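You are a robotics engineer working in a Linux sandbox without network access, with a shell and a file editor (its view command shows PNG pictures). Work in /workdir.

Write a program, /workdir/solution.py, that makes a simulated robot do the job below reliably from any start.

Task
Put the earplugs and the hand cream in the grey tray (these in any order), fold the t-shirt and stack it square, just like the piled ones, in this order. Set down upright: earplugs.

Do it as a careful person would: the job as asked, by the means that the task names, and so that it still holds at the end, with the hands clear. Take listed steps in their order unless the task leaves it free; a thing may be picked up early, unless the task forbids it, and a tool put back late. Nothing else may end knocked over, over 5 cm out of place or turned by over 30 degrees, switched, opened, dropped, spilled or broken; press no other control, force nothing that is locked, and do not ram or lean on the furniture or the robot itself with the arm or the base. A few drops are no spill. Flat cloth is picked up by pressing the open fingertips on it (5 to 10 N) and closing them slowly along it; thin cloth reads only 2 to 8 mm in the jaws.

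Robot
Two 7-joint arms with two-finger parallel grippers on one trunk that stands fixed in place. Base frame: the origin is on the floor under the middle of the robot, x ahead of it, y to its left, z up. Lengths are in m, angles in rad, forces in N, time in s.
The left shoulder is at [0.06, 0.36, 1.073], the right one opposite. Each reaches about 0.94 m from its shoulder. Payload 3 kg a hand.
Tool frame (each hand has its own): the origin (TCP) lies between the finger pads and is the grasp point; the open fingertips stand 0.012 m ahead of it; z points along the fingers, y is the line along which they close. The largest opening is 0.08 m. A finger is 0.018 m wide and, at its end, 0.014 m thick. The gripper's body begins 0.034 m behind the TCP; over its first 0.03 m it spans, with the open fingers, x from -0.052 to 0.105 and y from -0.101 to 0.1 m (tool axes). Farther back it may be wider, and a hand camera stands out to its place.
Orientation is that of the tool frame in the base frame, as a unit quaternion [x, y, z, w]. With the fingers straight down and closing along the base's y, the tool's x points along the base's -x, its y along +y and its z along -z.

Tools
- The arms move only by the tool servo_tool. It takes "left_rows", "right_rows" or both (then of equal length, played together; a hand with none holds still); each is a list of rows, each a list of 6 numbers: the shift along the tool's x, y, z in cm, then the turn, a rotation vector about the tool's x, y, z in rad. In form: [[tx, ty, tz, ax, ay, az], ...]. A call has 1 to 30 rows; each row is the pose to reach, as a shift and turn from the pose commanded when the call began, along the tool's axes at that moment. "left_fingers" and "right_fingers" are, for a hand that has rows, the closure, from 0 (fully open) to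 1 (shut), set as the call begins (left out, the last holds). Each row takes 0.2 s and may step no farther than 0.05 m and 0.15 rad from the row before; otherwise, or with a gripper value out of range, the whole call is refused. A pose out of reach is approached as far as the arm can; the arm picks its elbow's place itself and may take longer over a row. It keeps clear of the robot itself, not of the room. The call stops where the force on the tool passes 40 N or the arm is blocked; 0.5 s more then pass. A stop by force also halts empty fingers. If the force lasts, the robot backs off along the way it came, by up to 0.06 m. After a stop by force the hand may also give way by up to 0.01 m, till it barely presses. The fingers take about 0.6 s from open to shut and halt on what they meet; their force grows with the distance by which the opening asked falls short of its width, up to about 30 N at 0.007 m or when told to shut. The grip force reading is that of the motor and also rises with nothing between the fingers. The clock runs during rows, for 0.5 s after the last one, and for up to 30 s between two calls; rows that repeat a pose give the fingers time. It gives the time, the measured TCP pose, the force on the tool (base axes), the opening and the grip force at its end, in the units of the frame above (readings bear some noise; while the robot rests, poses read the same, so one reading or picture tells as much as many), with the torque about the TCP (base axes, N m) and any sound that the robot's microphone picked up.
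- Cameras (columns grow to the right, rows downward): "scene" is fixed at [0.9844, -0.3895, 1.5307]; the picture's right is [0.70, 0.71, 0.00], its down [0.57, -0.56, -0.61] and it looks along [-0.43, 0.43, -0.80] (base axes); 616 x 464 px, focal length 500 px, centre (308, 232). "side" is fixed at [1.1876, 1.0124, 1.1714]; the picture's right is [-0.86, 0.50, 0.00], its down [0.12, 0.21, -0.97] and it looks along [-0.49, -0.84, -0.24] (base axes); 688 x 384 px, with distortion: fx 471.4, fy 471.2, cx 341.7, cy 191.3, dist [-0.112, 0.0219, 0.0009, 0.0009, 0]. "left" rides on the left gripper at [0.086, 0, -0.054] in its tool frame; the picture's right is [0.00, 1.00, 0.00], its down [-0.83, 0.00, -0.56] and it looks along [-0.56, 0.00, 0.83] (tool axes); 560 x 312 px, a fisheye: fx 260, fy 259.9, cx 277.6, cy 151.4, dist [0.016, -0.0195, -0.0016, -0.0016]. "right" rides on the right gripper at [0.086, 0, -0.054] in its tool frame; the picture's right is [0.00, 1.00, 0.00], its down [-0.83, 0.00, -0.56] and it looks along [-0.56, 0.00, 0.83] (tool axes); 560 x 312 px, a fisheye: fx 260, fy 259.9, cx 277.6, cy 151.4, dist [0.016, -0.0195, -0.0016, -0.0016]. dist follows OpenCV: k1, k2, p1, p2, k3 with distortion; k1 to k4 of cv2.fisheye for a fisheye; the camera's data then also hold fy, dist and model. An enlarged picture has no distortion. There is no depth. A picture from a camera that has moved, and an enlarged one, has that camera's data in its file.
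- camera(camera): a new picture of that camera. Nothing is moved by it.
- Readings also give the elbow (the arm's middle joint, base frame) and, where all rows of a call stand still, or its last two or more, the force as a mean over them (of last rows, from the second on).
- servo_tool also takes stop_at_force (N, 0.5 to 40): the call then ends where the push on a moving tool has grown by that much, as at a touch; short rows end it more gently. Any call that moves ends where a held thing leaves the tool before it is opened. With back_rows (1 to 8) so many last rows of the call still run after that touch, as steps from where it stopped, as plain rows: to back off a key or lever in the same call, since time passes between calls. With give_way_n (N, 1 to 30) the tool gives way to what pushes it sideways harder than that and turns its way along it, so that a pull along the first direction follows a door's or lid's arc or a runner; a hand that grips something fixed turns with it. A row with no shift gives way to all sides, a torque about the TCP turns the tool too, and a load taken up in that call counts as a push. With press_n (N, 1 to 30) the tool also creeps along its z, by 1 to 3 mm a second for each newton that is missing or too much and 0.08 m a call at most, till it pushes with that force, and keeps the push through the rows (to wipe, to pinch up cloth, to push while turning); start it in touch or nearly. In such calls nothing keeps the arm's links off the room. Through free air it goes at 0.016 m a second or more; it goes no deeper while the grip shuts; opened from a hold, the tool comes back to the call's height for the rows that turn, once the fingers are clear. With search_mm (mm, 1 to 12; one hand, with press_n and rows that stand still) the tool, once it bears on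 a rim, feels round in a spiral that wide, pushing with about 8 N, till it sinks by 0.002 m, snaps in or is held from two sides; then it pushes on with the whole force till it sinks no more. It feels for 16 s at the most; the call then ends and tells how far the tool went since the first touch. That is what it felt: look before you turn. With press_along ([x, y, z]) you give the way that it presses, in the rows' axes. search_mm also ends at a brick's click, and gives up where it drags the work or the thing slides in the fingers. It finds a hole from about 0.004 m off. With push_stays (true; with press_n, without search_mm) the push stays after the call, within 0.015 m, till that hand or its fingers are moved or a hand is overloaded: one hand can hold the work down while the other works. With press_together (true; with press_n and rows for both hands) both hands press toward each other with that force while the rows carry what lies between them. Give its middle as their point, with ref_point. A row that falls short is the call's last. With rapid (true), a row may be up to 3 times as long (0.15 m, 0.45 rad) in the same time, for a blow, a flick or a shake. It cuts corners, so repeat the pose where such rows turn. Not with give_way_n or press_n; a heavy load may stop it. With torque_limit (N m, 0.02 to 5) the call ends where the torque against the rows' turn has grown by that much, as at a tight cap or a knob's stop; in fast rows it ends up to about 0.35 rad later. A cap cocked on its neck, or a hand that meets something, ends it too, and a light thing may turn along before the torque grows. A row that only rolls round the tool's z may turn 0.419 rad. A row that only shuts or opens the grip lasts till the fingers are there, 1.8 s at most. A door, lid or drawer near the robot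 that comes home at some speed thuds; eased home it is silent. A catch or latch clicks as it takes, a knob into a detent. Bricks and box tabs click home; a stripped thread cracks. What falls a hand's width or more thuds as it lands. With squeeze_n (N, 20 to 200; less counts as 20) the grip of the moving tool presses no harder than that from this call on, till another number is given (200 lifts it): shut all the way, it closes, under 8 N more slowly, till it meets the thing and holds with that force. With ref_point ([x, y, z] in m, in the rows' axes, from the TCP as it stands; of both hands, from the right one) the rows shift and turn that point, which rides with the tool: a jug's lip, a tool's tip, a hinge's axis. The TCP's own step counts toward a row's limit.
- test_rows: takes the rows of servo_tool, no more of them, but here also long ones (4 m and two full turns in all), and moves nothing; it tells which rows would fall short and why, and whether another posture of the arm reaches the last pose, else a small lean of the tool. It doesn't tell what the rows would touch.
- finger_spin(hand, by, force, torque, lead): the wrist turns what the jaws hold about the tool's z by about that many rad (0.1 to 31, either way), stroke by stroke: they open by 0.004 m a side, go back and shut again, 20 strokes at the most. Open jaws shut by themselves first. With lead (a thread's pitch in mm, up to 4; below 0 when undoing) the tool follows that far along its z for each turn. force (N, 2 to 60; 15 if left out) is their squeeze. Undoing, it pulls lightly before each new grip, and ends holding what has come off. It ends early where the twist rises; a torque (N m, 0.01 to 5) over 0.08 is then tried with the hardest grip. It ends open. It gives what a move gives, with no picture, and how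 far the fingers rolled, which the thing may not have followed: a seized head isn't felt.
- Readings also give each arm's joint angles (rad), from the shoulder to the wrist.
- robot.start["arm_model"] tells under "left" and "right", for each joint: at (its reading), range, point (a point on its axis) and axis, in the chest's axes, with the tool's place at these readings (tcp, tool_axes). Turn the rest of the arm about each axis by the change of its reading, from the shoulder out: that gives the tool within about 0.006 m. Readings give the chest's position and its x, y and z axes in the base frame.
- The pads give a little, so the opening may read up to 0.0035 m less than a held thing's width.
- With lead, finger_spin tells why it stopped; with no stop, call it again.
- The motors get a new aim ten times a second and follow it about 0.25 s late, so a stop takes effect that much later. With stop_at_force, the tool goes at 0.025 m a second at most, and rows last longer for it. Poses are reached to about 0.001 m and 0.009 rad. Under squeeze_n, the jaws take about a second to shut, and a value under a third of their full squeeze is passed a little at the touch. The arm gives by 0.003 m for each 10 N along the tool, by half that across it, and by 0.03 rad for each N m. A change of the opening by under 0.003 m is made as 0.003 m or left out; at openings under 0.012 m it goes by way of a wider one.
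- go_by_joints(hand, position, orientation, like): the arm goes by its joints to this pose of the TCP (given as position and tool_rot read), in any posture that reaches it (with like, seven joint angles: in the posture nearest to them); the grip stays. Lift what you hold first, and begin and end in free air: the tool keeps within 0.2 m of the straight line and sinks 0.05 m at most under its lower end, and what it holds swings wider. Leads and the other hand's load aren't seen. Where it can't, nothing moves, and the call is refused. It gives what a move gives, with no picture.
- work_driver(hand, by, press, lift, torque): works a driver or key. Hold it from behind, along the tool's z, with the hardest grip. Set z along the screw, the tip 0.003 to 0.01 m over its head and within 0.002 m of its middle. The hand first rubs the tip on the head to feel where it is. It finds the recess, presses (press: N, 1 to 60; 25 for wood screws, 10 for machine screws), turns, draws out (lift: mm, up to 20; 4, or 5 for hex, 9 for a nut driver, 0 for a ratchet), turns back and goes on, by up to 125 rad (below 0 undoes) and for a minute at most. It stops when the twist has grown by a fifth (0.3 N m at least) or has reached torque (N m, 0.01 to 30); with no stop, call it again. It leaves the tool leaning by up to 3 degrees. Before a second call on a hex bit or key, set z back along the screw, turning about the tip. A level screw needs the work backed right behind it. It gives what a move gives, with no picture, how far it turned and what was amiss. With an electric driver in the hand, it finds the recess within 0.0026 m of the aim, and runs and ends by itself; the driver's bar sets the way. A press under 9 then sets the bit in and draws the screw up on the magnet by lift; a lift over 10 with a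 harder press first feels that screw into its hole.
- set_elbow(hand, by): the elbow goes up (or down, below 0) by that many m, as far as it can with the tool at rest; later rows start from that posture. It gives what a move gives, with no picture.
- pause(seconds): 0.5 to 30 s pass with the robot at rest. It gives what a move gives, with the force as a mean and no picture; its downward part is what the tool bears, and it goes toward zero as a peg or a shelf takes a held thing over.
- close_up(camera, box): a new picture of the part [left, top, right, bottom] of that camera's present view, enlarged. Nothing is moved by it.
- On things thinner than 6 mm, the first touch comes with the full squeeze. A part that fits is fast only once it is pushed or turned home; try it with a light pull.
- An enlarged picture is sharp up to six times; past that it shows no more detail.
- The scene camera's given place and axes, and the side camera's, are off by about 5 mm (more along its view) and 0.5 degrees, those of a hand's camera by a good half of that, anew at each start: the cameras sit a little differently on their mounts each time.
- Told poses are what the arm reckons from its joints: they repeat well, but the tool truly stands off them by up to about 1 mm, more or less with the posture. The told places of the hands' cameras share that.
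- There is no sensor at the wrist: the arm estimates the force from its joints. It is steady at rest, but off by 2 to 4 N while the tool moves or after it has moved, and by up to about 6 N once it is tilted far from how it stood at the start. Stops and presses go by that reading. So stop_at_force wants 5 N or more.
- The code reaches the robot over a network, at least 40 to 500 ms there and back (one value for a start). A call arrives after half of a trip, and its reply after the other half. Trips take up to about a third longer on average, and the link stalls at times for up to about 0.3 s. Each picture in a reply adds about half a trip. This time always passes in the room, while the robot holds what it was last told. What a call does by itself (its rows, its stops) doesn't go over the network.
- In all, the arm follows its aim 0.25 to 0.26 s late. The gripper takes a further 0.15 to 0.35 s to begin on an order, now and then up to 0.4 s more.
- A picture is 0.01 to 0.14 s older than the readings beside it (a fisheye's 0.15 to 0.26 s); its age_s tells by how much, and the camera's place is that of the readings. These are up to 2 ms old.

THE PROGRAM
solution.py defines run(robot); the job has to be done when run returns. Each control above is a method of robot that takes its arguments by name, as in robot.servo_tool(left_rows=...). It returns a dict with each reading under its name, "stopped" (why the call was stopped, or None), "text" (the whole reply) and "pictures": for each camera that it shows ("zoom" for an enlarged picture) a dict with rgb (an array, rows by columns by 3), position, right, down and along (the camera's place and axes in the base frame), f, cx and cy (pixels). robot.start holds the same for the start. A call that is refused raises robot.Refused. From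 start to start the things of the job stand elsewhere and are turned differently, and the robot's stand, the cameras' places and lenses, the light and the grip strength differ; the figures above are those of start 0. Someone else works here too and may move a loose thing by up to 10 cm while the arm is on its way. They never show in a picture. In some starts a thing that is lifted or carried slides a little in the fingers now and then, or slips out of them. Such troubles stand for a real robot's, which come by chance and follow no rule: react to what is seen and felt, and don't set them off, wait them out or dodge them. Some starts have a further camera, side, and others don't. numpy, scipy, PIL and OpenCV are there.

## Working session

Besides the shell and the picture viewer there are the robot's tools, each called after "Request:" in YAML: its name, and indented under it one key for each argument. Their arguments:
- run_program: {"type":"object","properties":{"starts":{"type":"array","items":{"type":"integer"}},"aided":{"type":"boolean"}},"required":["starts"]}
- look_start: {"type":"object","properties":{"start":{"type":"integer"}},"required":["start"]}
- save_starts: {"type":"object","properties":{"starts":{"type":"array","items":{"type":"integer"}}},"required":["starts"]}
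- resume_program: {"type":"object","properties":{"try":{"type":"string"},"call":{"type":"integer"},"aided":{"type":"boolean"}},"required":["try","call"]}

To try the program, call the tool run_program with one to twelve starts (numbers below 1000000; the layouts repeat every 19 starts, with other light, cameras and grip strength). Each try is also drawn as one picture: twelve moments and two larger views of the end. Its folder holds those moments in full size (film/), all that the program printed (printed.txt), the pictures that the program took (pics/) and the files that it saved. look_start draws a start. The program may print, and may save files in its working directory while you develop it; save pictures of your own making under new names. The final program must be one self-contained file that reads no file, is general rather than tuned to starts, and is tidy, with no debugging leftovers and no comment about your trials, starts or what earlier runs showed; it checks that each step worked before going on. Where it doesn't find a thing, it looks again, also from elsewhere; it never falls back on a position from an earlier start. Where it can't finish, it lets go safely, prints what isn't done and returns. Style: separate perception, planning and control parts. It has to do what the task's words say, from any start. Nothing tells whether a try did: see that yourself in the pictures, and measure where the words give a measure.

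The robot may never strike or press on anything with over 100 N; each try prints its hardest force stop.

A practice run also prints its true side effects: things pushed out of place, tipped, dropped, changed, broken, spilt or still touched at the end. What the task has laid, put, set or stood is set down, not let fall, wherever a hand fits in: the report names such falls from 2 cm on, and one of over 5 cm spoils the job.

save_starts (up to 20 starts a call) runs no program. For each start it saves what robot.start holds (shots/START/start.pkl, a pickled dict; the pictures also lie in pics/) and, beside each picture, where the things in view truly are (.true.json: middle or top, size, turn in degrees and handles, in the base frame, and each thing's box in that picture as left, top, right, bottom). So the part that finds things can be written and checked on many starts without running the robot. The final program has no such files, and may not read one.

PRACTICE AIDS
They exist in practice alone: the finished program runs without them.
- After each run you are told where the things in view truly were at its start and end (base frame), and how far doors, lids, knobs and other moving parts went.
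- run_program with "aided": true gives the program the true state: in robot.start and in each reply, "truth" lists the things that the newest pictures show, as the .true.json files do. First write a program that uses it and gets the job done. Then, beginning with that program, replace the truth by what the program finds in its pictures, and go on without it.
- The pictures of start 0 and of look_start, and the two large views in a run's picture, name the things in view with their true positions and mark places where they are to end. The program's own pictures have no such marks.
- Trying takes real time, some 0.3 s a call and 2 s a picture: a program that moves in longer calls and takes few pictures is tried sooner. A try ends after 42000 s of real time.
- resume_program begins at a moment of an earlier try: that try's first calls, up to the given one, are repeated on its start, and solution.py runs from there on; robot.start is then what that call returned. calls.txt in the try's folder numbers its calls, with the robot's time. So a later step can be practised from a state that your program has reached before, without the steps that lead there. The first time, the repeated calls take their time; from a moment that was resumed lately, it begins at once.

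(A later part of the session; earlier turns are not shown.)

```bash
cd /workdir && cat dev/wrap.py dev/r_full.py dev/see.py; for f in cor sk pv sc mm; do echo "== $f"; cat dev/$f.py; done
```

```text
# ---- DEV WRAPPER
import time as _time, traceback as _tb, sys as _sys, pickle as _pk, base64 as _b64


def LOG(*a):
    with open('log.txt', 'a') as f:
        print(*a, file=f)


def note(*a):
    with np.printoptions(precision=3, suppress=True, linewidth=200):
        LOG('   #', *[round(x, 4) if isinstance(x, float) else x for x in a])


_print = print
def print(*a, **k):
    _print(*a, **k)
    if 'file' not in k: LOG('   PRINT', *a)


class Spy:
    def __init__(s, robot, n=0):
        s.r, s.start, s.Refused, s.n, s.cpu = robot, robot.start, robot.Refused, n, _time.process_time()

    def __getattr__(s, name):
        def call(**a):
            cpu = _time.process_time() - s.cpu
            rep = getattr(s.r, name)(**a)
            s.n += 1
            fr, who = _sys._getframe(1), []
            while fr and len(who) < 3:
                if fr.f_code.co_name not in ('_servo', '<listcomp>', '<genexpr>', '<lambda>', '<dictcomp>', 'move', 'stay', 'picture', 'look_from', 'run'): who.append(fr.f_code.co_name)
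                fr = fr.f_back
            f = lambda v, n=3: ','.join(f'{x:.{n}f}' for x in v)
            o = f"[{s.n}] {'<'.join(who)} {a.get('camera') or len(a.get('left_rows') or a.get('right_rows') or [])} t={rep.get('time_s')} w={_time.time() % 100000:.0f}" + (f' cpu={cpu:.1f}' if cpu > 0.5 else '')
            for h in HANDS:
                if h + '_rows' in a: o += f" | {h[0]} {f(rep[h + '_position'])} F{f(rep[h + '_ft_force'], 0)} o{rep[h + '_opening'] * 1000:.1f} g{rep[h + '_grip_force']:.0f}" + (' q' + f(rep[h + '_joint angles'], 1) if QLOG else '')
                if a.get('hand') == h: o += f" | {name} {h[0]} {f(rep[h + '_position'])} q{f(rep[h + '_joint angles'], 1)}"
            if rep.get('stopped'): o += ' STOP ' + str(rep['stopped'])[:90]
            if 'camera' in a:
                for t in rep.get('truth') or []:
                    if 'neck' in t: o += f"\n      T hem {f(t['own_corners'][0])} {f(t['own_corners'][1])} cuff {f(t['own_corners'][2])} {f(t['own_corners'][3])} neck {f(t['neck'])} top {t['top_z']} C {' '.join(f(c[:2]) for c in t['corners'])}"
                    elif 'centre' in t and TRUTH and any(k in t['name'] for k in TRUTH): o += f"\n      T {t['name']} {f(t['centre'])} {t.get('yaw')}"
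            LOG(o)
            s.cpu = _time.process_time()
            return rep
        return call


def keep(job, tag, **more):
    state = {k: v for k, v in vars(job).items() if k not in ('robot', 'arms', 'cams')}
    LOG(f'STATE {tag} {job.robot.n} ' + repr(dict(state, **more)).replace('\n', ' ').replace('np.float64', '').replace('array(', 'np.array('))


def restore(job, state):
    vars(job).update(state)


TRUTH = ('folded',)
QLOG = True
_final_run = run


def run(robot):
    try:
        dev(robot)
    except Exception:
        LOG(_tb.format_exc())
        _print(_tb.format_exc().strip().split("\n")[-1])


def after(name, extra=None):
    inner = getattr(Job, name)
    def outer(job, *a, **k):
        out = inner(job, *a, **k)
        if extra: extra(job)
        keep(job, name, **({'OUT': out} if out is not None and name != 'see_half' else {}))
        return out
    outer.__code__ = outer.__code__.replace(co_name='run')
    setattr(Job, name, outer)


def scene(job): job.robot.camera(camera='scene')
def top(job):
    c = job.pile.place.centre
    job.look_from(0.42, right=(np.clip(c[0] - 0.1, 0.5, 0.66), max(c[1], -0.68)))
def hooks():
    for n in ('survey', 'fill_tray', 'clear_tray_away', 'spread', 'turn_over', 'fold_in_half', 'see_half', 'fetch_pile', 'return_tray', 'return_pile'): after(n)
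    after('take_crease'); after('fold_onto_pile'); after('lies_square')
def dev(robot):
    hooks()
    _final_run(Spy(robot))
import sys,json,glob,os,time; sys.path.insert(0,'/workdir/dev')
import geo
for f in ('a_base','b_see'): exec(compile(open(f'/workdir/src/{f}.py').read(),f,'exec'))
np.set_printoptions(precision=3,suppress=True,linewidth=160)
def P(path,opening=0.08): return Picture(geo.load(path),opening,0.74)
def RP(run,s,n,opening=0.08): return P(sorted(glob.glob(f'/workdir/runs/{run}_start{s}/pics/{n}*.png'))[0][:-4],opening)
def truth(s):
    T={}
    for f in glob.glob(f'/workdir/shots/{s}/pics/*.true.json'):
        for t in json.load(open(f))['things']: T[t['name']]=t
    return T
ctr=lambda t:np.array(t.get('centre',t.get('top')))[:2]
import pickle
def SP(s,h):
    st=pickle.load(open(f'/workdir/shots/{s}/start.pkl','rb')); d=st['pictures'][h]; tool=Pose(np.array(st[h+'_position']),Rotation.from_quat(st[h+'_tool_rot']).as_matrix())
    sh=find_mount_shift(Picture(d,0.08,0.74),tool); return Picture(d,0.08,0.74,np.zeros(3) if sh is None else sh),sh
def note(*a): NOTES.append(a)
NOTES=[]
import re
def calls(run,s,pat=''):
    """yield (picture path, log line, truth dict, state) for each camera call of a logged run"""
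    d=f'/workdir/runs/{run}_start{s}'; pics=[f[:-4] for f in sorted(glob.glob(d+'/pics/*.png')) if '/000_' not in f]
    L=open(d+'/log.txt').read().split('\n'); out=[]; st={}; op={'l':0.08,'r':0.08}
    if not glob.glob(d+'/pics/000_*'): pics=pics[len(pics)-sum(bool(re.match(r'\[\d+\] \S+ (left|right|scene|side) ',l)) for l in L):]
    for l in L:
        if l.startswith('STATE') and not st: st=eval(l.split(' ',3)[3])
    for l in L:
        for h,o in re.findall(r'\| ([lr]) .*? o([\d.]+) g',l): op[h]=float(o)/1000
        m=re.match(r'\[\d+\] \S+ (left|right|scene|side) ',l)
        if m: out.append([pics[len(out)],l,{},m[1],op.get(m[1][0],0)])
        m=re.match(r'      T ([a-z ]+) ([-\d.,]+) \S+$',l)
        if m: out[-1][2][m[1]]=np.array(eval(m[2]))
        m=re.match(r'      T hem (\S+) (\S+) cuff (\S+) (\S+) neck (\S+)',l)
        if m: v=[np.array(eval(x)) for x in m.groups()]; out[-1][2].update(hem=v[:2],cuff=v[2:4],neck=v[4:])
        m=re.match(r'      T folded work t-shirt (\S+) (\S+)',l)
        if m and eval(m[1])[2]>0.76: out[-1][2]['pile']=np.array([*eval(m[1]),float(m[2])])
    for f,l,T,h,o in out:
        if h in HANDS and re.search(pat,l): yield Picture(geo.load(f),o,0.74,st['mount_shift'][h]),os.path.basename(f),l,T,st
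== cor
#!/usr/bin/env python3
# cor.py RUN : true corners (pile frame, cm) after laying, plus the halved state
import sys,re,glob,numpy as np
for run in sys.argv[1:]:
  A=[]
  for d in sorted(glob.glob(f'/workdir/runs/{run}_start*'),key=lambda d:int(d.split('start')[-1])):
    T=open(d+'/log.txt').read(); L=T.split('\n'); seen=None; row=None
    for i,l in enumerate(L):
        m=re.match(r'      T hem (\S+) (\S+) cuff (\S+) (\S+) neck (\S+) top (\S+) C (.*)',l)
        if m and eval(m[5])[1]<-0.3 and 0.79<float(m[6])<0.87 and eval(m[5])[2]>0.775:
            for k in L[max(0,i-4):i+5]:
                p=re.match(r'      T folded work t-shirt (\S+) (\S+)',k)
                if p and eval(p[1])[2]>0.76: seen=(np.array(eval(p[1]))[:2],np.radians(float(p[2])+90))
            if not seen: continue
            c,a=seen; R=np.array([[np.cos(a),np.sin(a)],[-np.sin(a),np.cos(a)]]); f=lambda t:R@(np.array(eval(t))[:2]-c)*100
            C=np.array([f(t) for t in m[7].split()]); C=[C[np.argmax(C@w)] for w in ([1,1],[1,-1],[-1,1],[-1,-1])]
            row=np.r_[np.ravel(C),f(m[5]),100*(float(m[6])-0.779)]
    if row is None: continue
    h=re.search(r'STATE fold_in_half.*?T hem (\S+) (\S+) cuff \S+ \S+ neck (\S+)',T,re.S); lg=re.search(r'# half (?:None|Place\(centre=array\(\[).*?Place\(centre=array\(\[([^,]*),',T)
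    v=re.search(r'# variant (.*)',T); A.append(row)
    fm=lambda r:'LT %5.1f,%5.1f RT %5.1f,%5.1f LB %5.1f,%5.1f RB %5.1f,%5.1f neck %4.1f,%+.1f h %.1f'%tuple(r)
    if not h: print(d.split('/')[-1],fm(row)); continue
    print(d.split('start')[-1],fm(row),'| hem',','.join(re.findall(r'# hem (0\.\d{1,3})',T)),'w %.0f'%(100*(eval(h[2])[1]-eval(h[1])[1])),'p-n %.1f'%(100*(float(lg[1])-eval(h[3])[0])),'|',v[1] if v else '')
  if len(A)>1: print('av',fm(np.mean(A,0))); print('sd',fm(np.std(A,0)))
== sk
#!/usr/bin/env python3
# sk.py RUNS : skew of the stacked shirt against the pinch readings and the halved state
exec(open('/workdir/dev/see.py').read())
A=[]
for run in sys.argv[1:]:
  for d in sorted(glob.glob(f'/workdir/runs/{run}_start*')):
    s=d.split('start')[-1]; T=open(d+'/log.txt').read()
    al=list(calls(run,s,'see_half|lies_square|fetch_pile'))
    if not any('lies_square' in a[2] for a in al): continue
    pile=[a[3]['pile'] for a in al if 'pile' in a[3]][-1]; pl=Place(pile[:2],pile[3]+90)
    p,f,l,Tr,st=[a for a in al if 'lies_square' in a[2]][0]
    ol=cloth_outlines([p],st['bench'],0.058,Grid.around(pl.centre,0.3,0.002))[0]
    def pr(ps,ol,z):
        g=Grid.around(ol.mean(0),0.25,0.001); w=(g.view(ps,'light',z)>0.75)&~g.grown(~g.hull(ol),0.035); q=g.points[w]; c=q.mean(0); e=np.linalg.eigh(np.cov(q.T))[1][:,0]
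        return Place(c,heading(e))
    lg=pr([p],ol,0.80); tilt=wrap(lg.angle-pl.angle,180); lc=local(pl,lg.centre)
    h0=local(pl,Tr['hem'][0][:2]); h1=local(pl,Tr['hem'][1][:2]); nk=local(pl,Tr['neck'][0][:2])
    hs=[a for a in al if 'see_half' in a[2]][-2:]; ps=[a[0] for a in hs]; Th=hs[0][3]|hs[1][3]
    o2=cloth_outlines(ps,st['bench'],0.004,pile=st['pile'])[0]; l2=pr(ps,o2,0.75)
    mid=float(re.search(r'# half .*\) (\S+) \[\(',T)[1]); m=Place(l2.centre,mid)
    fa=-np.degrees((extent(o2,m,0.18)[1]-extent(o2,m,-0.18)[1])/0.36)
    hh=[local(m,q[:2]) for q in Th['hem']]
    ops={h:re.findall(r'set_fingers<pinch<pinch.*?\| '+h+r' .*? o([\d.]+) g',T[T.index('STATE fetch_pile'):]) for h in 'lr'}
    print(s,'tilt %+.1f print %+.1f,%+.1f neck %+.1f hem0 %.1f,%+.1f hem1 %.1f,%+.1f'%(tilt,100*lc[0],100*lc[1],100*nk[1],100*h0[0],100*h0[1],100*h1[0],100*h1[1]),'| mid %+.1f logo-mid %+.1f fold-mid %+.1f hemoff %+.1f len0 %.1f'%(mid,wrap(l2.angle-mid,180),fa,50*(hh[0][1]+hh[1][1]),100*(extent(o2,m,-0.2)[1]-hh[0][0])),'L',','.join(ops['l']),'R',','.join(ops['r']))
    A.append([tilt,100*h0[0],100*lc[1],mid,wrap(l2.angle-mid,180),fa,50*(hh[0][1]+hh[1][1]),100*(extent(o2,m,-0.2)[1]-hh[0][0]),float(ops['l'][-1]),float(ops['r'][-1])])
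A=np.array(A); print(A.mean(0)); print(A.std(0)); print(np.corrcoef(A.T)[:3].round(2))
== pv
#!/usr/bin/env python3
# pv.py RUN starts pattern[,z] index : views in the pile's true frame (collar up)
exec(open('/workdir/dev/see.py').read())
pat,z=(sys.argv[3]+',0.80').split(',')[:2]; z=float(z); res=float(os.environ.get('R',0.0011)); C=int(os.environ.get('C',4)); ims=[]
for rs in sys.argv[2].split(','):
    run,s=rs.split(':') if ':' in rs else (sys.argv[1],rs)
    al=list(calls(run,s,'')); pile=None; sel=[]
    for p,f,l,T,st in al:
        if 'pile' in T: pile=T['pile']
        if re.search(pat,l) and pile is not None: sel.append((p,f,l,T,pile))
    for k in sys.argv[4].split(','):
        if not -len(sel)<=int(k)<len(sel): ims.append(None); continue
        p,f,l,T,pile=sel[int(k)]; pl=Place(pile[:2],pile[3]+90)
        a=np.arange(0.235,-0.235,-res); b=np.arange(0.2,-0.2,-res); pts=spot(pl,a[:,None]+0*b,b[None]+0*a[:,None]); ch=[]
        for c in range(3): p.maps['c']=p.maps['rgb'][...,c]; ch.append(np.nan_to_num(p.sample('c',lifted(pts,z))))
        im=np.stack(ch[::-1],-1).clip(0,255); im=np.ascontiguousarray((255*(im/255)**float(os.environ.get('G',0.9))).astype(np.uint8))
        px=lambda u,v:(int(round((0.2-v)/res)),int(round((0.235-u)/res)))
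        cv2.rectangle(im,px(0.186,0.143),px(-0.186,-0.143),(0,200,255),1)
        cv2.rectangle(im,px(0.161,0.118),px(-0.161,-0.118),(0,120,255),1)
        cv2.line(im,px(0.235,0),px(0.15,0),(0,0,255),1); cv2.line(im,px(0.05,0),px(-0.05,0),(0,0,255),1)
        for kk,col in (('hem',(0,255,255)),('cuff',(255,0,255)),('neck',(0,255,0))):
            for q in T.get(kk,[]): cv2.circle(im,px(*local(pl,q[:2])),3,col,1)
        for col,t in(((0,0,0),3),((0,255,255),1)): cv2.putText(im,f'{s} {l.split()[0]}',(4,14),0,0.45,col,t)
        ims.append(im)
z0=np.zeros_like(next(i for i in ims if i is not None)); ims=[z0 if i is None else i for i in ims]; ims+=[z0]*(-len(ims)%C)
cv2.imwrite('/workdir/v/o.png',np.vstack([np.hstack(ims[k:k+C]) for k in range(0,len(ims),C)]))
== sc
import sys,glob,json,cv2,numpy as np
ims=[]
for s in sys.argv[2].split(','):
    for f in sorted(glob.glob(f'/workdir/runs/{sys.argv[1]}_start{s}/pics/*_scene.png'))[1:]:
        d=json.load(open(f[:-3]+'json')); q=(np.array([0.64,-0.43,0.79])-d['position'])@np.array([d['right'],d['down'],d['along']]).T
        u,v,r=d['cx']+d['f']*q[0]/q[2],d['cy']+d['f']*q[1]/q[2],d['f']*0.24/q[2]; k=190/r
        im=cv2.warpAffine(cv2.imread(f),np.array([[k,0,190-k*u],[0,k,140-k*v]]),(380,280),flags=cv2.INTER_CUBIC)
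        cv2.putText(im,s,(4,14),0,0.5,(0,0,255),1); ims.append(im)
ims+=[0*ims[0]]*(-len(ims)%4)
cv2.imwrite('/workdir/v/m.png',np.vstack([np.hstack(ims[k:k+4]) for k in range(0,len(ims),4)]))
== mm
#!/usr/bin/env python3
# mm.py run starts(comma) glob [a:b] : one row per start
import sys,glob,cv2,numpy as np,os
W=int(os.environ.get('W',300)); rows=[]; C=int(os.environ.get('C',99))
for s in sys.argv[2].split(','):
    fs=[f for f in sorted(glob.glob(f'/workdir/runs/{sys.argv[1]}_start{s}/{sys.argv[3] if "/" in sys.argv[3] else "pics/*"+sys.argv[3]+"*"}.png')) if '/000_' not in f]
    if len(sys.argv)>4: fs=eval(f'fs[{sys.argv[4]}]') if ':' in sys.argv[4] else [fs[int(k)] for k in sys.argv[4].split(',') if int(k)<len(fs)]
    ims=[]
    for f in fs:
        i=cv2.imread(f); i=cv2.resize(i,(W,int(i.shape[0]*W/i.shape[1])),interpolation=cv2.INTER_AREA if i.shape[1]>W else cv2.INTER_CUBIC)
        for col,t in(((0,0,0),3),((0,255,255),1)): cv2.putText(i,s+':'+os.path.basename(f)[:-4],(4,14),0,0.5,col,t)
        ims.append(i)
    rows+=[ims[k:k+C] for k in range(0,len(ims),C)]
n=max(map(len,rows)); out=[]
for r in rows:
    h=max(i.shape[0] for i in r); row=np.zeros((h,W*n,3),np.uint8)
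    for j,i in enumerate(r): row[:i.shape[0],j*W:(j+1)*W]=i
    out.append(row)
cv2.imwrite('/workdir/v/m.png',np.vstack(out)); print(np.vstack(out).shape)
```

```bash
cd /workdir && cat src/b_see.py
```

```text
# ---------------------------------------------------------------------------------- perception

class Picture:
    """A hand camera's picture, as maps that are positive where a colour shows."""

    def __init__(self, data, opening, z, mount_shift=(0, 0, 0)):
        self.data = data
        self.axes = np.array([data["right"], data["down"], data["along"]], float)
        self.eye = data["position"] + np.asarray(mount_shift) @ self.axes
        rgb = data["rgb"].astype(np.float32) + 3
        self.maps = {"seen": self._clear_view(opening).astype(np.float32), "rgb": rgb}
        table = self.sample("rgb", lifted(Grid((0.56, 1.1), (-0.9, 0.5), 0.01).points, z)).reshape(-1, 3)
        table = table[np.isfinite(table[:, 0])]
        if len(table) < 20:
            table = rgb.reshape(-1, 3)
        white = np.median(table[table.sum(1) >= np.percentile(table.sum(1), 70)], 0)
        red, green, blue = np.moveaxis(rgb / white, -1, 0)
        self.maps["blue"] = np.minimum(blue - 1.45 * red, blue - 1.1 * green)
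        self.maps["orange"] = np.minimum.reduce([red - 1.12 * green, red - 1.22 * blue, 3 * green - red])
        self.maps["green"] = np.minimum(green - 1.35 * red, green - 1.2 * blue)
        self.maps["light"] = (red + green + blue) / 3

    def _clear_view(self, opening):
        """The pixels that lie inside the lens circle and are not hidden by the fingers."""
        data = self.data
        rows, columns = np.indices(data["rgb"].shape[:2])
        u, v = (columns - data["cx"]) / data["f"], (rows - data["cy"]) / data["f"]
        between_fingers = (abs(u) < 4 * opening - 0.06) & (v < 0.48)
        return (np.hypot(u, v) < 1.04) & ((v < 0.2) | between_fingers) & (rows > 0)

    def pixels(self, points):
        data = self.data
        x, y, z = np.moveaxis((points - self.eye) @ self.axes.T, -1, 0)
        radius = np.hypot(x, y) + 1e-9
        angle = np.minimum(np.arctan2(radius, z), 1.3)
        scale = angle * np.polyval([*data["dist"][::-1], 1], angle ** 2) / radius
        return data["cx"] + data["f"] * x * scale, data["cy"] + data["fy"] * y * scale

    def sample(self, name, points):
        """A map's values at a two-dimensional array of points; nan where they are out of view."""
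        u, v = (c.astype(np.float32) for c in self.pixels(points))
        values = cv2.remap(self.maps[name].astype(np.float32), u, v, cv2.INTER_LINEAR)
        values[cv2.remap(self.maps["seen"], u, v, cv2.INTER_LINEAR) < 0.99] = np.nan
        return values

    def shadow(self, points, z):
        """Where points appear on the level plane at height z."""
        offset = points - self.eye
        return (self.eye + offset * (z - self.eye[2]) / offset[..., 2:])[..., :2]


class Grid:
    """A raster over a part of the table, with x along its rows and y down its columns."""

    def __init__(self, xs, ys, cell):
        self.origin, self.cell = np.array([xs[0], ys[0]]), cell
        self.points = np.stack(np.meshgrid(np.arange(*xs, cell), np.arange(*ys, cell)), -1)
        self.x, self.y = self.points[..., 0], self.points[..., 1]

    @classmethod
    def around(cls, centre, reach, cell):
        return cls((centre[0] - reach, centre[0] + reach), (centre[1] - reach, centre[1] + reach), cell)

    def view(self, pictures, name, z):
        """A map seen from above; the nearest camera counts most."""
        total, weights = 0, 1e-12
        for picture in pictures:
            values = picture.sample(name, lifted(self.points, z))
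            weight = np.isfinite(values) * np.exp(-distance(self.points, picture.eye[:2]) / 0.06)
            total, weights = total + weight * np.nan_to_num(values), weights + weight
        return np.where(weights > 1e-11, total / weights, np.nan)

    def hull(self, points):
        """The mask of the points' convex hull."""
        corners = cv2.convexHull(np.round((points - self.origin) / self.cell * 16).astype(np.int32))
        return cv2.fillConvexPoly(np.zeros(self.x.shape, np.uint8), corners, 1, shift=4) > 0

    def _disc(self, size):
        return cv2.getStructuringElement(cv2.MORPH_ELLIPSE, (int(size / self.cell) | 1,) * 2)

    def opened(self, mask, size):
        return cv2.morphologyEx(mask.astype(np.uint8), cv2.MORPH_OPEN, self._disc(size)) > 0

    def grown(self, mask, by):
        return cv2.dilate(mask.astype(np.uint8), self._disc(2 * by)) > 0

    def outlines(self, mask, least_area):
        """The anticlockwise outlines of a mask's patches, largest first."""
        found = cv2.findContours(mask.astype(np.uint8), cv2.RETR_EXTERNAL, cv2.CHAIN_APPROX_NONE)[0]
        found = [self.origin + self.cell * contour[::-1, 0] for contour in found]
        return sorted((line for line in found if area(line) > least_area), key=area, reverse=True)


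def area(outline):
    return cross(outline, np.roll(outline, -1, 0)).sum() / 2


def bounding_box(outline):
    centre, (length, width), angle = cv2.minAreaRect(outline.astype(np.float32))
    if width > length:
        length, width, angle = width, length, angle + 90
    return Box(Place(np.array(centre), wrap(angle, 180)), length, width)


def climb(score, start, steps, rounds=5):
    """The parameters near start with the best score, by a search with halving steps."""
    best, top = np.array(start, float), score(start)
    moves = np.vstack([np.diag(steps), -np.diag(steps)])
    for _ in range(rounds):
        for _ in range(20):
            scores = [score(best + move) for move in moves]
            if max(scores) <= top:
                break
            best, top = best + moves[np.argmax(scores)], max(scores)
        moves = moves / 2
    return best


def find_mount_shift(picture, tool):
    """How far the camera sits from its told place, in its own axes, going by the open pads."""
    pads = tool.point + np.array([[0.0007, side * FULL_OPENING / 2, 0.0176] for side in (-1, 1)]) @ tool.axes.T
    value = picture.data["rgb"].max(2).astype(np.float32)
    value /= np.percentile(value[100:200], 90)
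    seen = []
    for side, u, v in zip((-1, 1), *picture.pixels(pads)):
        left, top = int(u) - 55 + 12 * side, int(v) - 25
        window = cv2.resize(value[top:top + 80, left:left + 110], None, fx=4, fy=4)
        dark = cv2.morphologyEx((window < 0.33).astype(np.uint8), cv2.MORPH_OPEN, np.ones((25, 25), np.uint8))
        count, labels, stats, _ = cv2.connectedComponentsWithStats(dark)
        if count < 2:
            return None
        pad = labels == 1 + np.argmax(stats[1:, cv2.CC_STAT_AREA])
        inner = np.flatnonzero(pad.any(0))[0 if side > 0 else -1]
        tip = np.median(pad.take(inner + side * np.arange(50, 90, 4), 1, mode="clip").argmax(0))
        seen.append([left + inner / 4, top + tip / 4])

    def misfit(shift):
        return np.transpose(picture.pixels(pads - shift @ picture.axes)).ravel() - np.ravel(seen)

    fit = least_squares(misfit, np.zeros(3), x_scale=0.001)
    return fit.x if abs(fit.fun).max() < 1.5 and np.linalg.norm(fit.x) < 0.015 else None


def find_bench(pictures, z):
    """The table's front and left edges: long straight steps from its bright top to the floor."""
    grid = Grid((0.4, 0.85), (-0.3, 0.9), 0.002)
    light = grid.view(pictures, "light", z)
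    rise = np.nan_to_num(light[:, 4:] - light[:, :-4]).clip(-0.15, 0.15).mean(0)
    front = grid.x[0, 2 + middle_of_peak(rise)]
    fall = np.nan_to_num(light[:-4] - light[4:]).clip(-0.15, 0.15)[:, grid.x[0] > front].mean(1)
    left = grid.y[2 + middle_of_peak(fall), 0]
    return Bench(z, front, left) if min(rise.max(), fall.max()) > 0.04 else None


def middle_of_peak(values):
    return np.argmax(np.convolve(values, [1, 2, 3, 2, 1], "same"))


def bench_grid(bench, cell):
    return Grid((bench.front + 0.004, 1.1), (-1.05, bench.left - 0.004), cell)


def find_bare_spot(pictures, bench):
    """The bare spot near the left arm that lies farthest from every thing on the table."""
    grid = bench_grid(bench, 0.005)
    taken = grid.opened(~(grid.view(pictures, "light", bench.z) > 0.8), 0.015)
    room = cv2.distanceTransform((~taken).astype(np.uint8), cv2.DIST_L2, 3) * grid.cell
    handy = (grid.x > bench.front + 0.03) & (grid.y < bench.left - 0.03)
    handy &= distance(grid.points, SHOULDER["left"][:2]) < 0.76
    return grid.points.reshape(-1, 2)[np.argmax(room * handy)]


def jar_skin(jar):
    """Points on the coloured parts of a jar, from its middle, and their normals scaled by area."""
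    cell = 0.002
    around = unit(np.arange(0, 360, np.degrees(cell / jar.radius)))
    heights = np.concatenate([np.arange(low + cell / 2, high, cell) for low, high in jar.bands])
    lid = Grid.around((0, 0), jar.radius, cell).points.reshape(-1, 2)
    lid = lid[distance(lid, 0) < jar.radius]
    ends = [1, 0] if jar.plain else [1]
    rings = [lifted(jar.radius * around, z) for z in heights]
    points = np.vstack([lifted(lid, end * jar.height) for end in ends] + rings)
    normals = np.vstack([lifted(0 * lid, 2 * end - 1) for end in ends] + [lifted(around, 0)] * len(heights))
    return points - [0, 0, jar.height / 2], normals * cell ** 2


def find_jar(picture, bench, jar, known=None):
    """How a jar lies, or None: it is tipped by 0, 90 or 180 degrees, its lid toward the angle.

    Where it is known how it lay before, only its place is found anew.
    """
    grid, middle = bench_grid(bench, 0.002), bench.z + jar.height / 2
    behind = picture.shadow(lifted(grid.points, middle), bench.z)
    on_bench = (behind[..., 0] > bench.front) & (behind[..., 1] < bench.left - 0.01)
    mask = grid.grown(grid.opened((grid.view([picture], jar.colour, middle) > 0.01) & on_bench, 0.004), 0.006)
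    boxes = [bounding_box(patch) for patch in grid.outlines(mask, jar.radius ** 2)]
    boxes = [box for box in boxes if box.width > 0.018 and box.length < 0.16]
    points, normals = jar_skin(jar)
    period = 180 if jar.plain else 360

    def agreement(tip, x, y, angle=0):
        """How much of the jar's colour would show where it is seen, and how much in all."""
        turn = Rotation.from_euler("yz", (tip, angle), degrees=True).as_matrix()
        skin = points @ turn.T + (x, y, bench.z + jar.radius if tip == 90 else middle)
        sight = picture.eye - skin
        shown = ((normals @ turn.T * sight).sum(1) / distance(sight, 0) ** 3).clip(0)
        return shown @ np.nan_to_num(picture.sample(jar.colour, skin[None])[0] / 0.12).clip(-1, 1), shown.sum()

    def fit(tip, *start):
        return tip, *climb(lambda place: agreement(tip, *place)[0], start, [0.006, 0.006, 12][:len(start)], 4)

    for centre in (box.place.centre for box in boxes[:2]):
        best = fit(known.tip, *centre, known.angle) if known else fit(0, *centre)
        if not known and (jar.plain or np.divide(*agreement(*best)) < 0.75):
            fits = [best, *(fit(90, *centre, angle) for angle in range(0, period, 45)),
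                    *(fit(180, *centre + 0.01 * unit(angle)) for angle in range(0, 360, 90) if not jar.plain)]
            note("fits", [round(agreement(*lie)[0] / agreement(*best)[0], 2) for lie in fits])
            best = max(fits, key=lambda lie: agreement(*lie)[0] * (0.95 if lie[0] else 1))
        note("jar", jar.name, np.array(best), np.divide(*agreement(*best)))
        if np.divide(*agreement(*best)) > 0.25:
            return Lie(np.array(best[1:3]), wrap(best[3], period) if best[0] == 90 else 0, best[0])
    return None


def fit_box(picture, guess, kind, foot, top, resize=False):
    """Fit a box that stands between two heights to its outline; also gives the share that fits."""
    (centre, angle), length, width = guess
    for reach in kind.reaches:
        offsets = np.arange(-reach, reach, 0.001)
        slopes, misses, in_view = [], [], 0
        for side, (depth, span) in enumerate([(length, width), (width, length)] * 2):
            edge = Place(centre + unit(angle + 90 * side) * depth / 2, angle + 90 * side)
            stations = np.linspace(-0.42, 0.42, 19)
            stations = span * stations[abs(stations) >= kind.notch * (side == 0)]
            faces_camera = local(edge, picture.eye[:2])[0] > 0
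            points = lifted(spot(edge, offsets[None], stations[:, None]), foot if faces_camera else top)
            for station, profile in zip(stations, picture.sample(kind.map, points)):
                in_view += np.isfinite(profile[abs(offsets) < 0.006]).all()
                ends = kind.find_ends(profile)
                if len(ends):
                    slopes.append([*unit(edge.angle), -station, resize * (1 - side % 2) / 2, resize * (side % 2) / 2])
                    misses.append(min(offsets[ends] + 0.0005, key=abs))
        if len(misses) < 18:
            return guess, 0
        slopes, misses, weights = np.array(slopes), np.array(misses), np.ones(len(misses))
        for _ in range(15):
            change = np.linalg.solve(slopes.T * weights @ slopes + 1e-6 * np.eye(5), slopes.T * weights @ misses)
            weights = 1 / (1 + ((slopes @ change - misses) / kind.tolerance) ** 2)
        centre, angle = centre + change[:2], angle + np.degrees(change[2])
        length, width = length + change[3], width + change[4]
    return Box(Place(centre, angle), length, width), (weights > 0.3).sum() / max(in_view, 32)


def best_fit(picture, guesses, kind, foot, top):
    """The best of the fits from several guesses, or None if none is good."""
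    best, best_share = None, 0.55
    for guess in guesses:
        box, share = fit_box(picture, guess, kind, foot, top)
        if share > best_share:
            best, best_share = box, share
        if share > 0.8:
            break
    return best


def variations(box, shift):
    centre, angle = box.place
    changes = [(0, 0), (0, 20), (0, -20)] + [(shift * unit(way), 0) for way in (0, 90, 180, 270)]
    return [box._replace(place=Place(centre + move, angle + turn)) for move, turn in changes]


def cloth_ends(blue):
    """Where cloth gives way to something else along a profile."""
    return [i for i in np.flatnonzero((blue[:-1] > 0) & (blue[1:] <= 0))
            if (blue[max(i - 8, 0):i] > 0).all() and not (blue[i + 1:i + 8] > 0).any()]


def wall_ends(light):
    """Where a dark wall gives way to the table along a profile."""
    step = np.nan_to_num((light[5:] - light[:-5]) * (light[:-5] < 0.8 * light[5:]) * (light[5:] > 0.55))
    return [np.argmax(step) + 2] if step.max() > 0.1 else []


PILE_OUTLINE = Outline("blue", cloth_ends, reaches=(0.07, 0.045, 0.03, 0.02), tolerance=0.004, notch=0.28)
TRAY_OUTLINE = Outline("light", wall_ends, reaches=(0.035, 0.02, 0.01), tolerance=0.002, notch=0)


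def find_tray(picture, bench):
    """The tray's place, or None."""
    grid = bench_grid(bench, 0.002)
    coloured = np.any([grid.view([picture], name, bench.z) > 0 for name in ("blue", "orange", "green")], 0)
    dark = (grid.view([picture], "light", bench.z) < 0.58) & ~grid.grown(grid.opened(coloured, 0.006), 0.01)
    guesses = [guess for patch in grid.outlines(grid.grown(dark, 0.006), 0.004)[:3]
               for guess in variations(Box(bounding_box(patch).place, TRAY_LENGTH, TRAY_WIDTH), 0.03)]
    tray = best_fit(picture, guesses, TRAY_OUTLINE, bench.z, bench.z + TRAY_HEIGHT)
    return tray and tray.place._replace(angle=wrap(tray.place.angle, 180))


def cloth_outlines(pictures, bench, height, grid=None, pile=None):
    """The outlines of the blue cloth, seen at a height above the table, without the pile."""
    grid = grid or Grid((bench.front - 0.05, 1.15), (-1.05, 0.6), 0.002)
    mask = grid.view(pictures, "blue", bench.z + height) > 0
    if pile:
        top = lifted(rectangle(pile.place, pile.length + 0.04, pile.width + 0.02), bench.z + ROUGH_PILE_HEIGHT)
        seen = [picture.shadow(top, bench.z + height) for picture in pictures[-1:]]
        mask &= ~grid.hull(np.vstack([top[:, :2], *seen]))
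    return grid.outlines(grid.opened(mask, 2.5 * grid.cell), 0.01)


def follow_pile(picture, bench, guess, height=ROUGH_PILE_HEIGHT):
    """A pile of known size near where it is expected, or None."""
    return best_fit(picture, variations(guess, 0.07), PILE_OUTLINE, bench.z + 0.008, bench.z + height)


def find_pile(picture, bench):
    """The pile: the patch of cloth that fills a rectangle. Its angle points to the collar."""
    for outline in cloth_outlines([picture], bench, ROUGH_PILE_HEIGHT):
        place, length, width = bounding_box(outline)
        if area(outline) > 0.85 * length * width and 0.2 < width and length < 0.45:
            along, across = local(place, outline)
            middle = along[abs(across) < 0.02]
            if middle.max() + middle.min() > 0:
                place = place._replace(angle=wrap(place.angle + 180))
            pile, share = fit_box(picture, Box(place, length, width), PILE_OUTLINE,
                                  bench.z + 0.008, bench.z + ROUGH_PILE_HEIGHT, resize=True)
            if share > 0.6:
                return pile
    return None


def evenly(outline, spacing=0.002):
    """An outline, lightly smoothed, with evenly spaced points."""
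    smooth = np.mean([np.roll(outline, shift, 0) for shift in range(-2, 3)], 0)
    closed = np.vstack([smooth, smooth[:1]])
    way = np.r_[0, np.cumsum(distance(closed[1:], closed[:-1]))]
    stations = np.arange(0, way[-1], spacing)
    return np.stack([np.interp(stations, way, closed[:, axis]) for axis in (0, 1)], -1)


def corners(line, scale, least_turn):
    """The convex corners of an evenly spaced outline, judged over legs of the given length."""
    leg = max(2, round(scale / distance(line[0], line[1])))
    before, after = line - np.roll(line, leg, 0), np.roll(line, -leg, 0) - line
    turn = wrap(heading(after) - heading(before))
    peak = np.max([np.roll(turn, shift) for shift in range(-leg, leg + 1)], 0)
    return [Corner(line[i], turn[i], heading(before[i]) + turn[i] / 2 + 90, i)
            for i in np.flatnonzero((turn >= peak) & (turn > least_turn))]


def corner_pairs(line, found, shortest, longest):
    """Pairs of corners on the side facing the robot, with the outline's depth between them."""
    for left in found:
        for right in found:
            span = right.point - left.point
            if shortest < np.linalg.norm(span) < longest and abs(wrap(heading(span) + 90)) < 30:
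                place = Place((left.point + right.point) / 2, wrap(heading(span) + 90))
                between = np.roll(line, -left.index, 0)[:(right.index - left.index) % len(line)]
                yield place, np.linalg.norm(span), local(place, between)[0]


def find_cuffs(outline):
    """The two cuffs of the dropped shirt: the corner nearest to the robot and the one beside it."""
    line = evenly(outline, 0.001)
    blunt = corners(line, 0.03, 55)
    if not blunt:
        return None
    first = min(blunt, key=lambda corner: corner.point[0])
    beside = [corner for corner in corners(line, 0.009, 30) if 0.07 < distance(corner.point, first.point) < 0.16]
    if not beside:
        return None
    return sorted([first, max(beside, key=lambda corner: corner.turn)], key=lambda corner: -corner.point[1])


def find_hem(outline):
    """The straight edge that faces the robot: the place of its middle and its length."""
    line = evenly(outline)
    edges = [(place, length) for place, length, depth in corner_pairs(line, corners(line, 0.04, 50), 0.38, 0.56)
             if abs(depth).max() < 0.025]
    return min(edges, key=lambda edge: edge[0].centre[0], default=None)


def find_collar(outline):
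    """The place midway between the collar's two tips, with the angle that points down the shirt."""
    line = evenly(outline)
    necks = [place for place, _, depth in corner_pairs(line, corners(line, 0.02, 25), 0.12, 0.19)
             if 0.007 < depth.max() < 0.06 and depth.min() > -0.006]
    return min(necks, key=lambda place: place.centre[0], default=None)


def extent(outline, place, across, band=0.006):
    """How far along a place the outline begins and ends at a distance to its left."""
    along, side = local(place, outline)
    along = along[abs(side - across) < band]
    return (along.min(), along.max()) if len(along) else (np.nan, np.nan)


def find_laid_hem(pictures, bench, y):
    """The hem's place while the hands hold the rest of the shirt above it; None if it hangs off the table."""
    grid = Grid((bench.front, 0.7), (y - 0.2, y + 0.2), 0.002)
    blue = grid.view(pictures, "blue", bench.z + 0.004)
    bare_ends = np.arange(len(blue)), np.argmin(blue <= 0, 1)
    edge = grid.points[bare_ends][blue[bare_ends] > 0]
    halves = [edge[side * (edge[:, 1] - y) > 0.05] for side in (1, -1)]
    if min(len(half) for half in halves) < 10:
        return None
    left, right = (np.median(half, 0) for half in halves)
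    x = (left[0] + right[0]) / 2
    return Place(np.array([x, y]), np.clip(heading(left - right) - 90, -7, 7)) if x > bench.front + 0.006 else None


def find_print(pictures, outline, z):
    """The place of the white lettering on the shirt's chest, or None."""
    grid = Grid.around(outline.mean(0), 0.25, 0.002)
    inside = ~grid.grown(~grid.hull(outline), 0.035)
    white = grid.opened(grid.view(pictures, "light", z) > 0.75, 0.004) & inside
    patches = grid.outlines(grid.grown(white, 0.01), 0.004)
    if not patches:
        return None
    place = bounding_box(patches[0]).place
    return place._replace(angle=wrap(place.angle + 90, 180))
```

```bash
cd /workdir && python3 dev/cor.py 080; python3 dev/pv.py 080 212,213,214,215,216,217,218,219,220,221,222,223 see_pile,0.795 -1
```

```text
212 LT  15.6, 13.6 RT  14.5,-12.8 LB -16.8, 11.6 RB -17.3,-12.5 neck 16.5,+0.1 h 3.8 | hem 0.575 w 48 p-n 18.9 | 5
213 LT  13.2, 13.5 RT  14.5,-11.8 LB -16.8, 11.2 RB -16.8,-14.2 neck 14.7,+0.4 h 4.1 | hem 0.568 w 48 p-n 18.5 | 9
214 LT  16.3, 12.4 RT  15.0,-12.9 LB -16.6, 11.5 RB -17.4,-13.1 neck 16.7,+0.3 h 4.1 | hem 0.585 w 49 p-n 19.1 | 5
215 LT  15.8, 13.3 RT  13.5,-13.3 LB -17.1, 11.8 RB -17.0,-12.9 neck 16.1,-0.1 h 4.0 | hem 0.592 w 48 p-n 18.6 | 9
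216 LT  16.4, 13.2 RT  16.1,-13.1 LB -15.3, 12.3 RB -16.7,-13.7 neck 17.2,+0.1 h 3.7 | hem 0.595 w 46 p-n 19.3 | 5
217 LT  13.9, 14.4 RT  13.9,-12.9 LB -16.4, 12.2 RB -18.0,-13.4 neck 15.3,+0.3 h 3.9 | hem 0.578 w 46 p-n 18.7 | 9
218 LT  13.6, 14.2 RT  14.1,-11.9 LB -17.8, 12.1 RB -17.5,-11.2 neck 15.3,+0.2 h 4.2 | hem 0.597 w 46 p-n 18.5 | 5
219 LT  14.8, 14.1 RT  14.6,-12.9 LB -17.5, 12.3 RB -17.0,-13.4 neck 16.2,-0.0 h 4.5 | hem 0.582 w 46 p-n 18.3 | 9
220 LT  15.9, 12.7 RT  14.6,-13.3 LB -17.2, 11.8 RB -17.0,-13.6 neck 15.9,-0.7 h 3.7 | hem 0.592 w 46 p-n 19.2 | 5
221 LT  15.6, 13.5 RT  14.6,-13.0 LB -17.6, 13.5 RB -16.9,-12.1 neck 16.5,+0.2 h 3.9 | hem 0.616,0.596 w 48 p-n 18.8 | 9
222 LT  14.6, 13.5 RT  14.5,-12.1 LB -16.8, 11.6 RB -17.7,-13.3 neck 15.4,+0.3 h 3.8 | hem 0.589 w 46 p-n 19.0 | 5
223 LT  14.4, 12.1 RT  15.2,-13.0 LB -16.5, 11.6 RB -16.6,-13.7 neck 14.7,-0.4 h 4.4 | hem 0.586 w 46 p-n 16.7 | 9
av LT  15.0, 13.4 RT  14.6,-12.7 LB -16.9, 12.0 RB -17.1,-13.1 neck 15.9,+0.1 h 4.0
sd LT   1.0,  0.7 RT   0.6,  0.5 LB   0.6,  0.6 RB   0.4,  0.8 neck  0.8,+0.3 h 0.2
```

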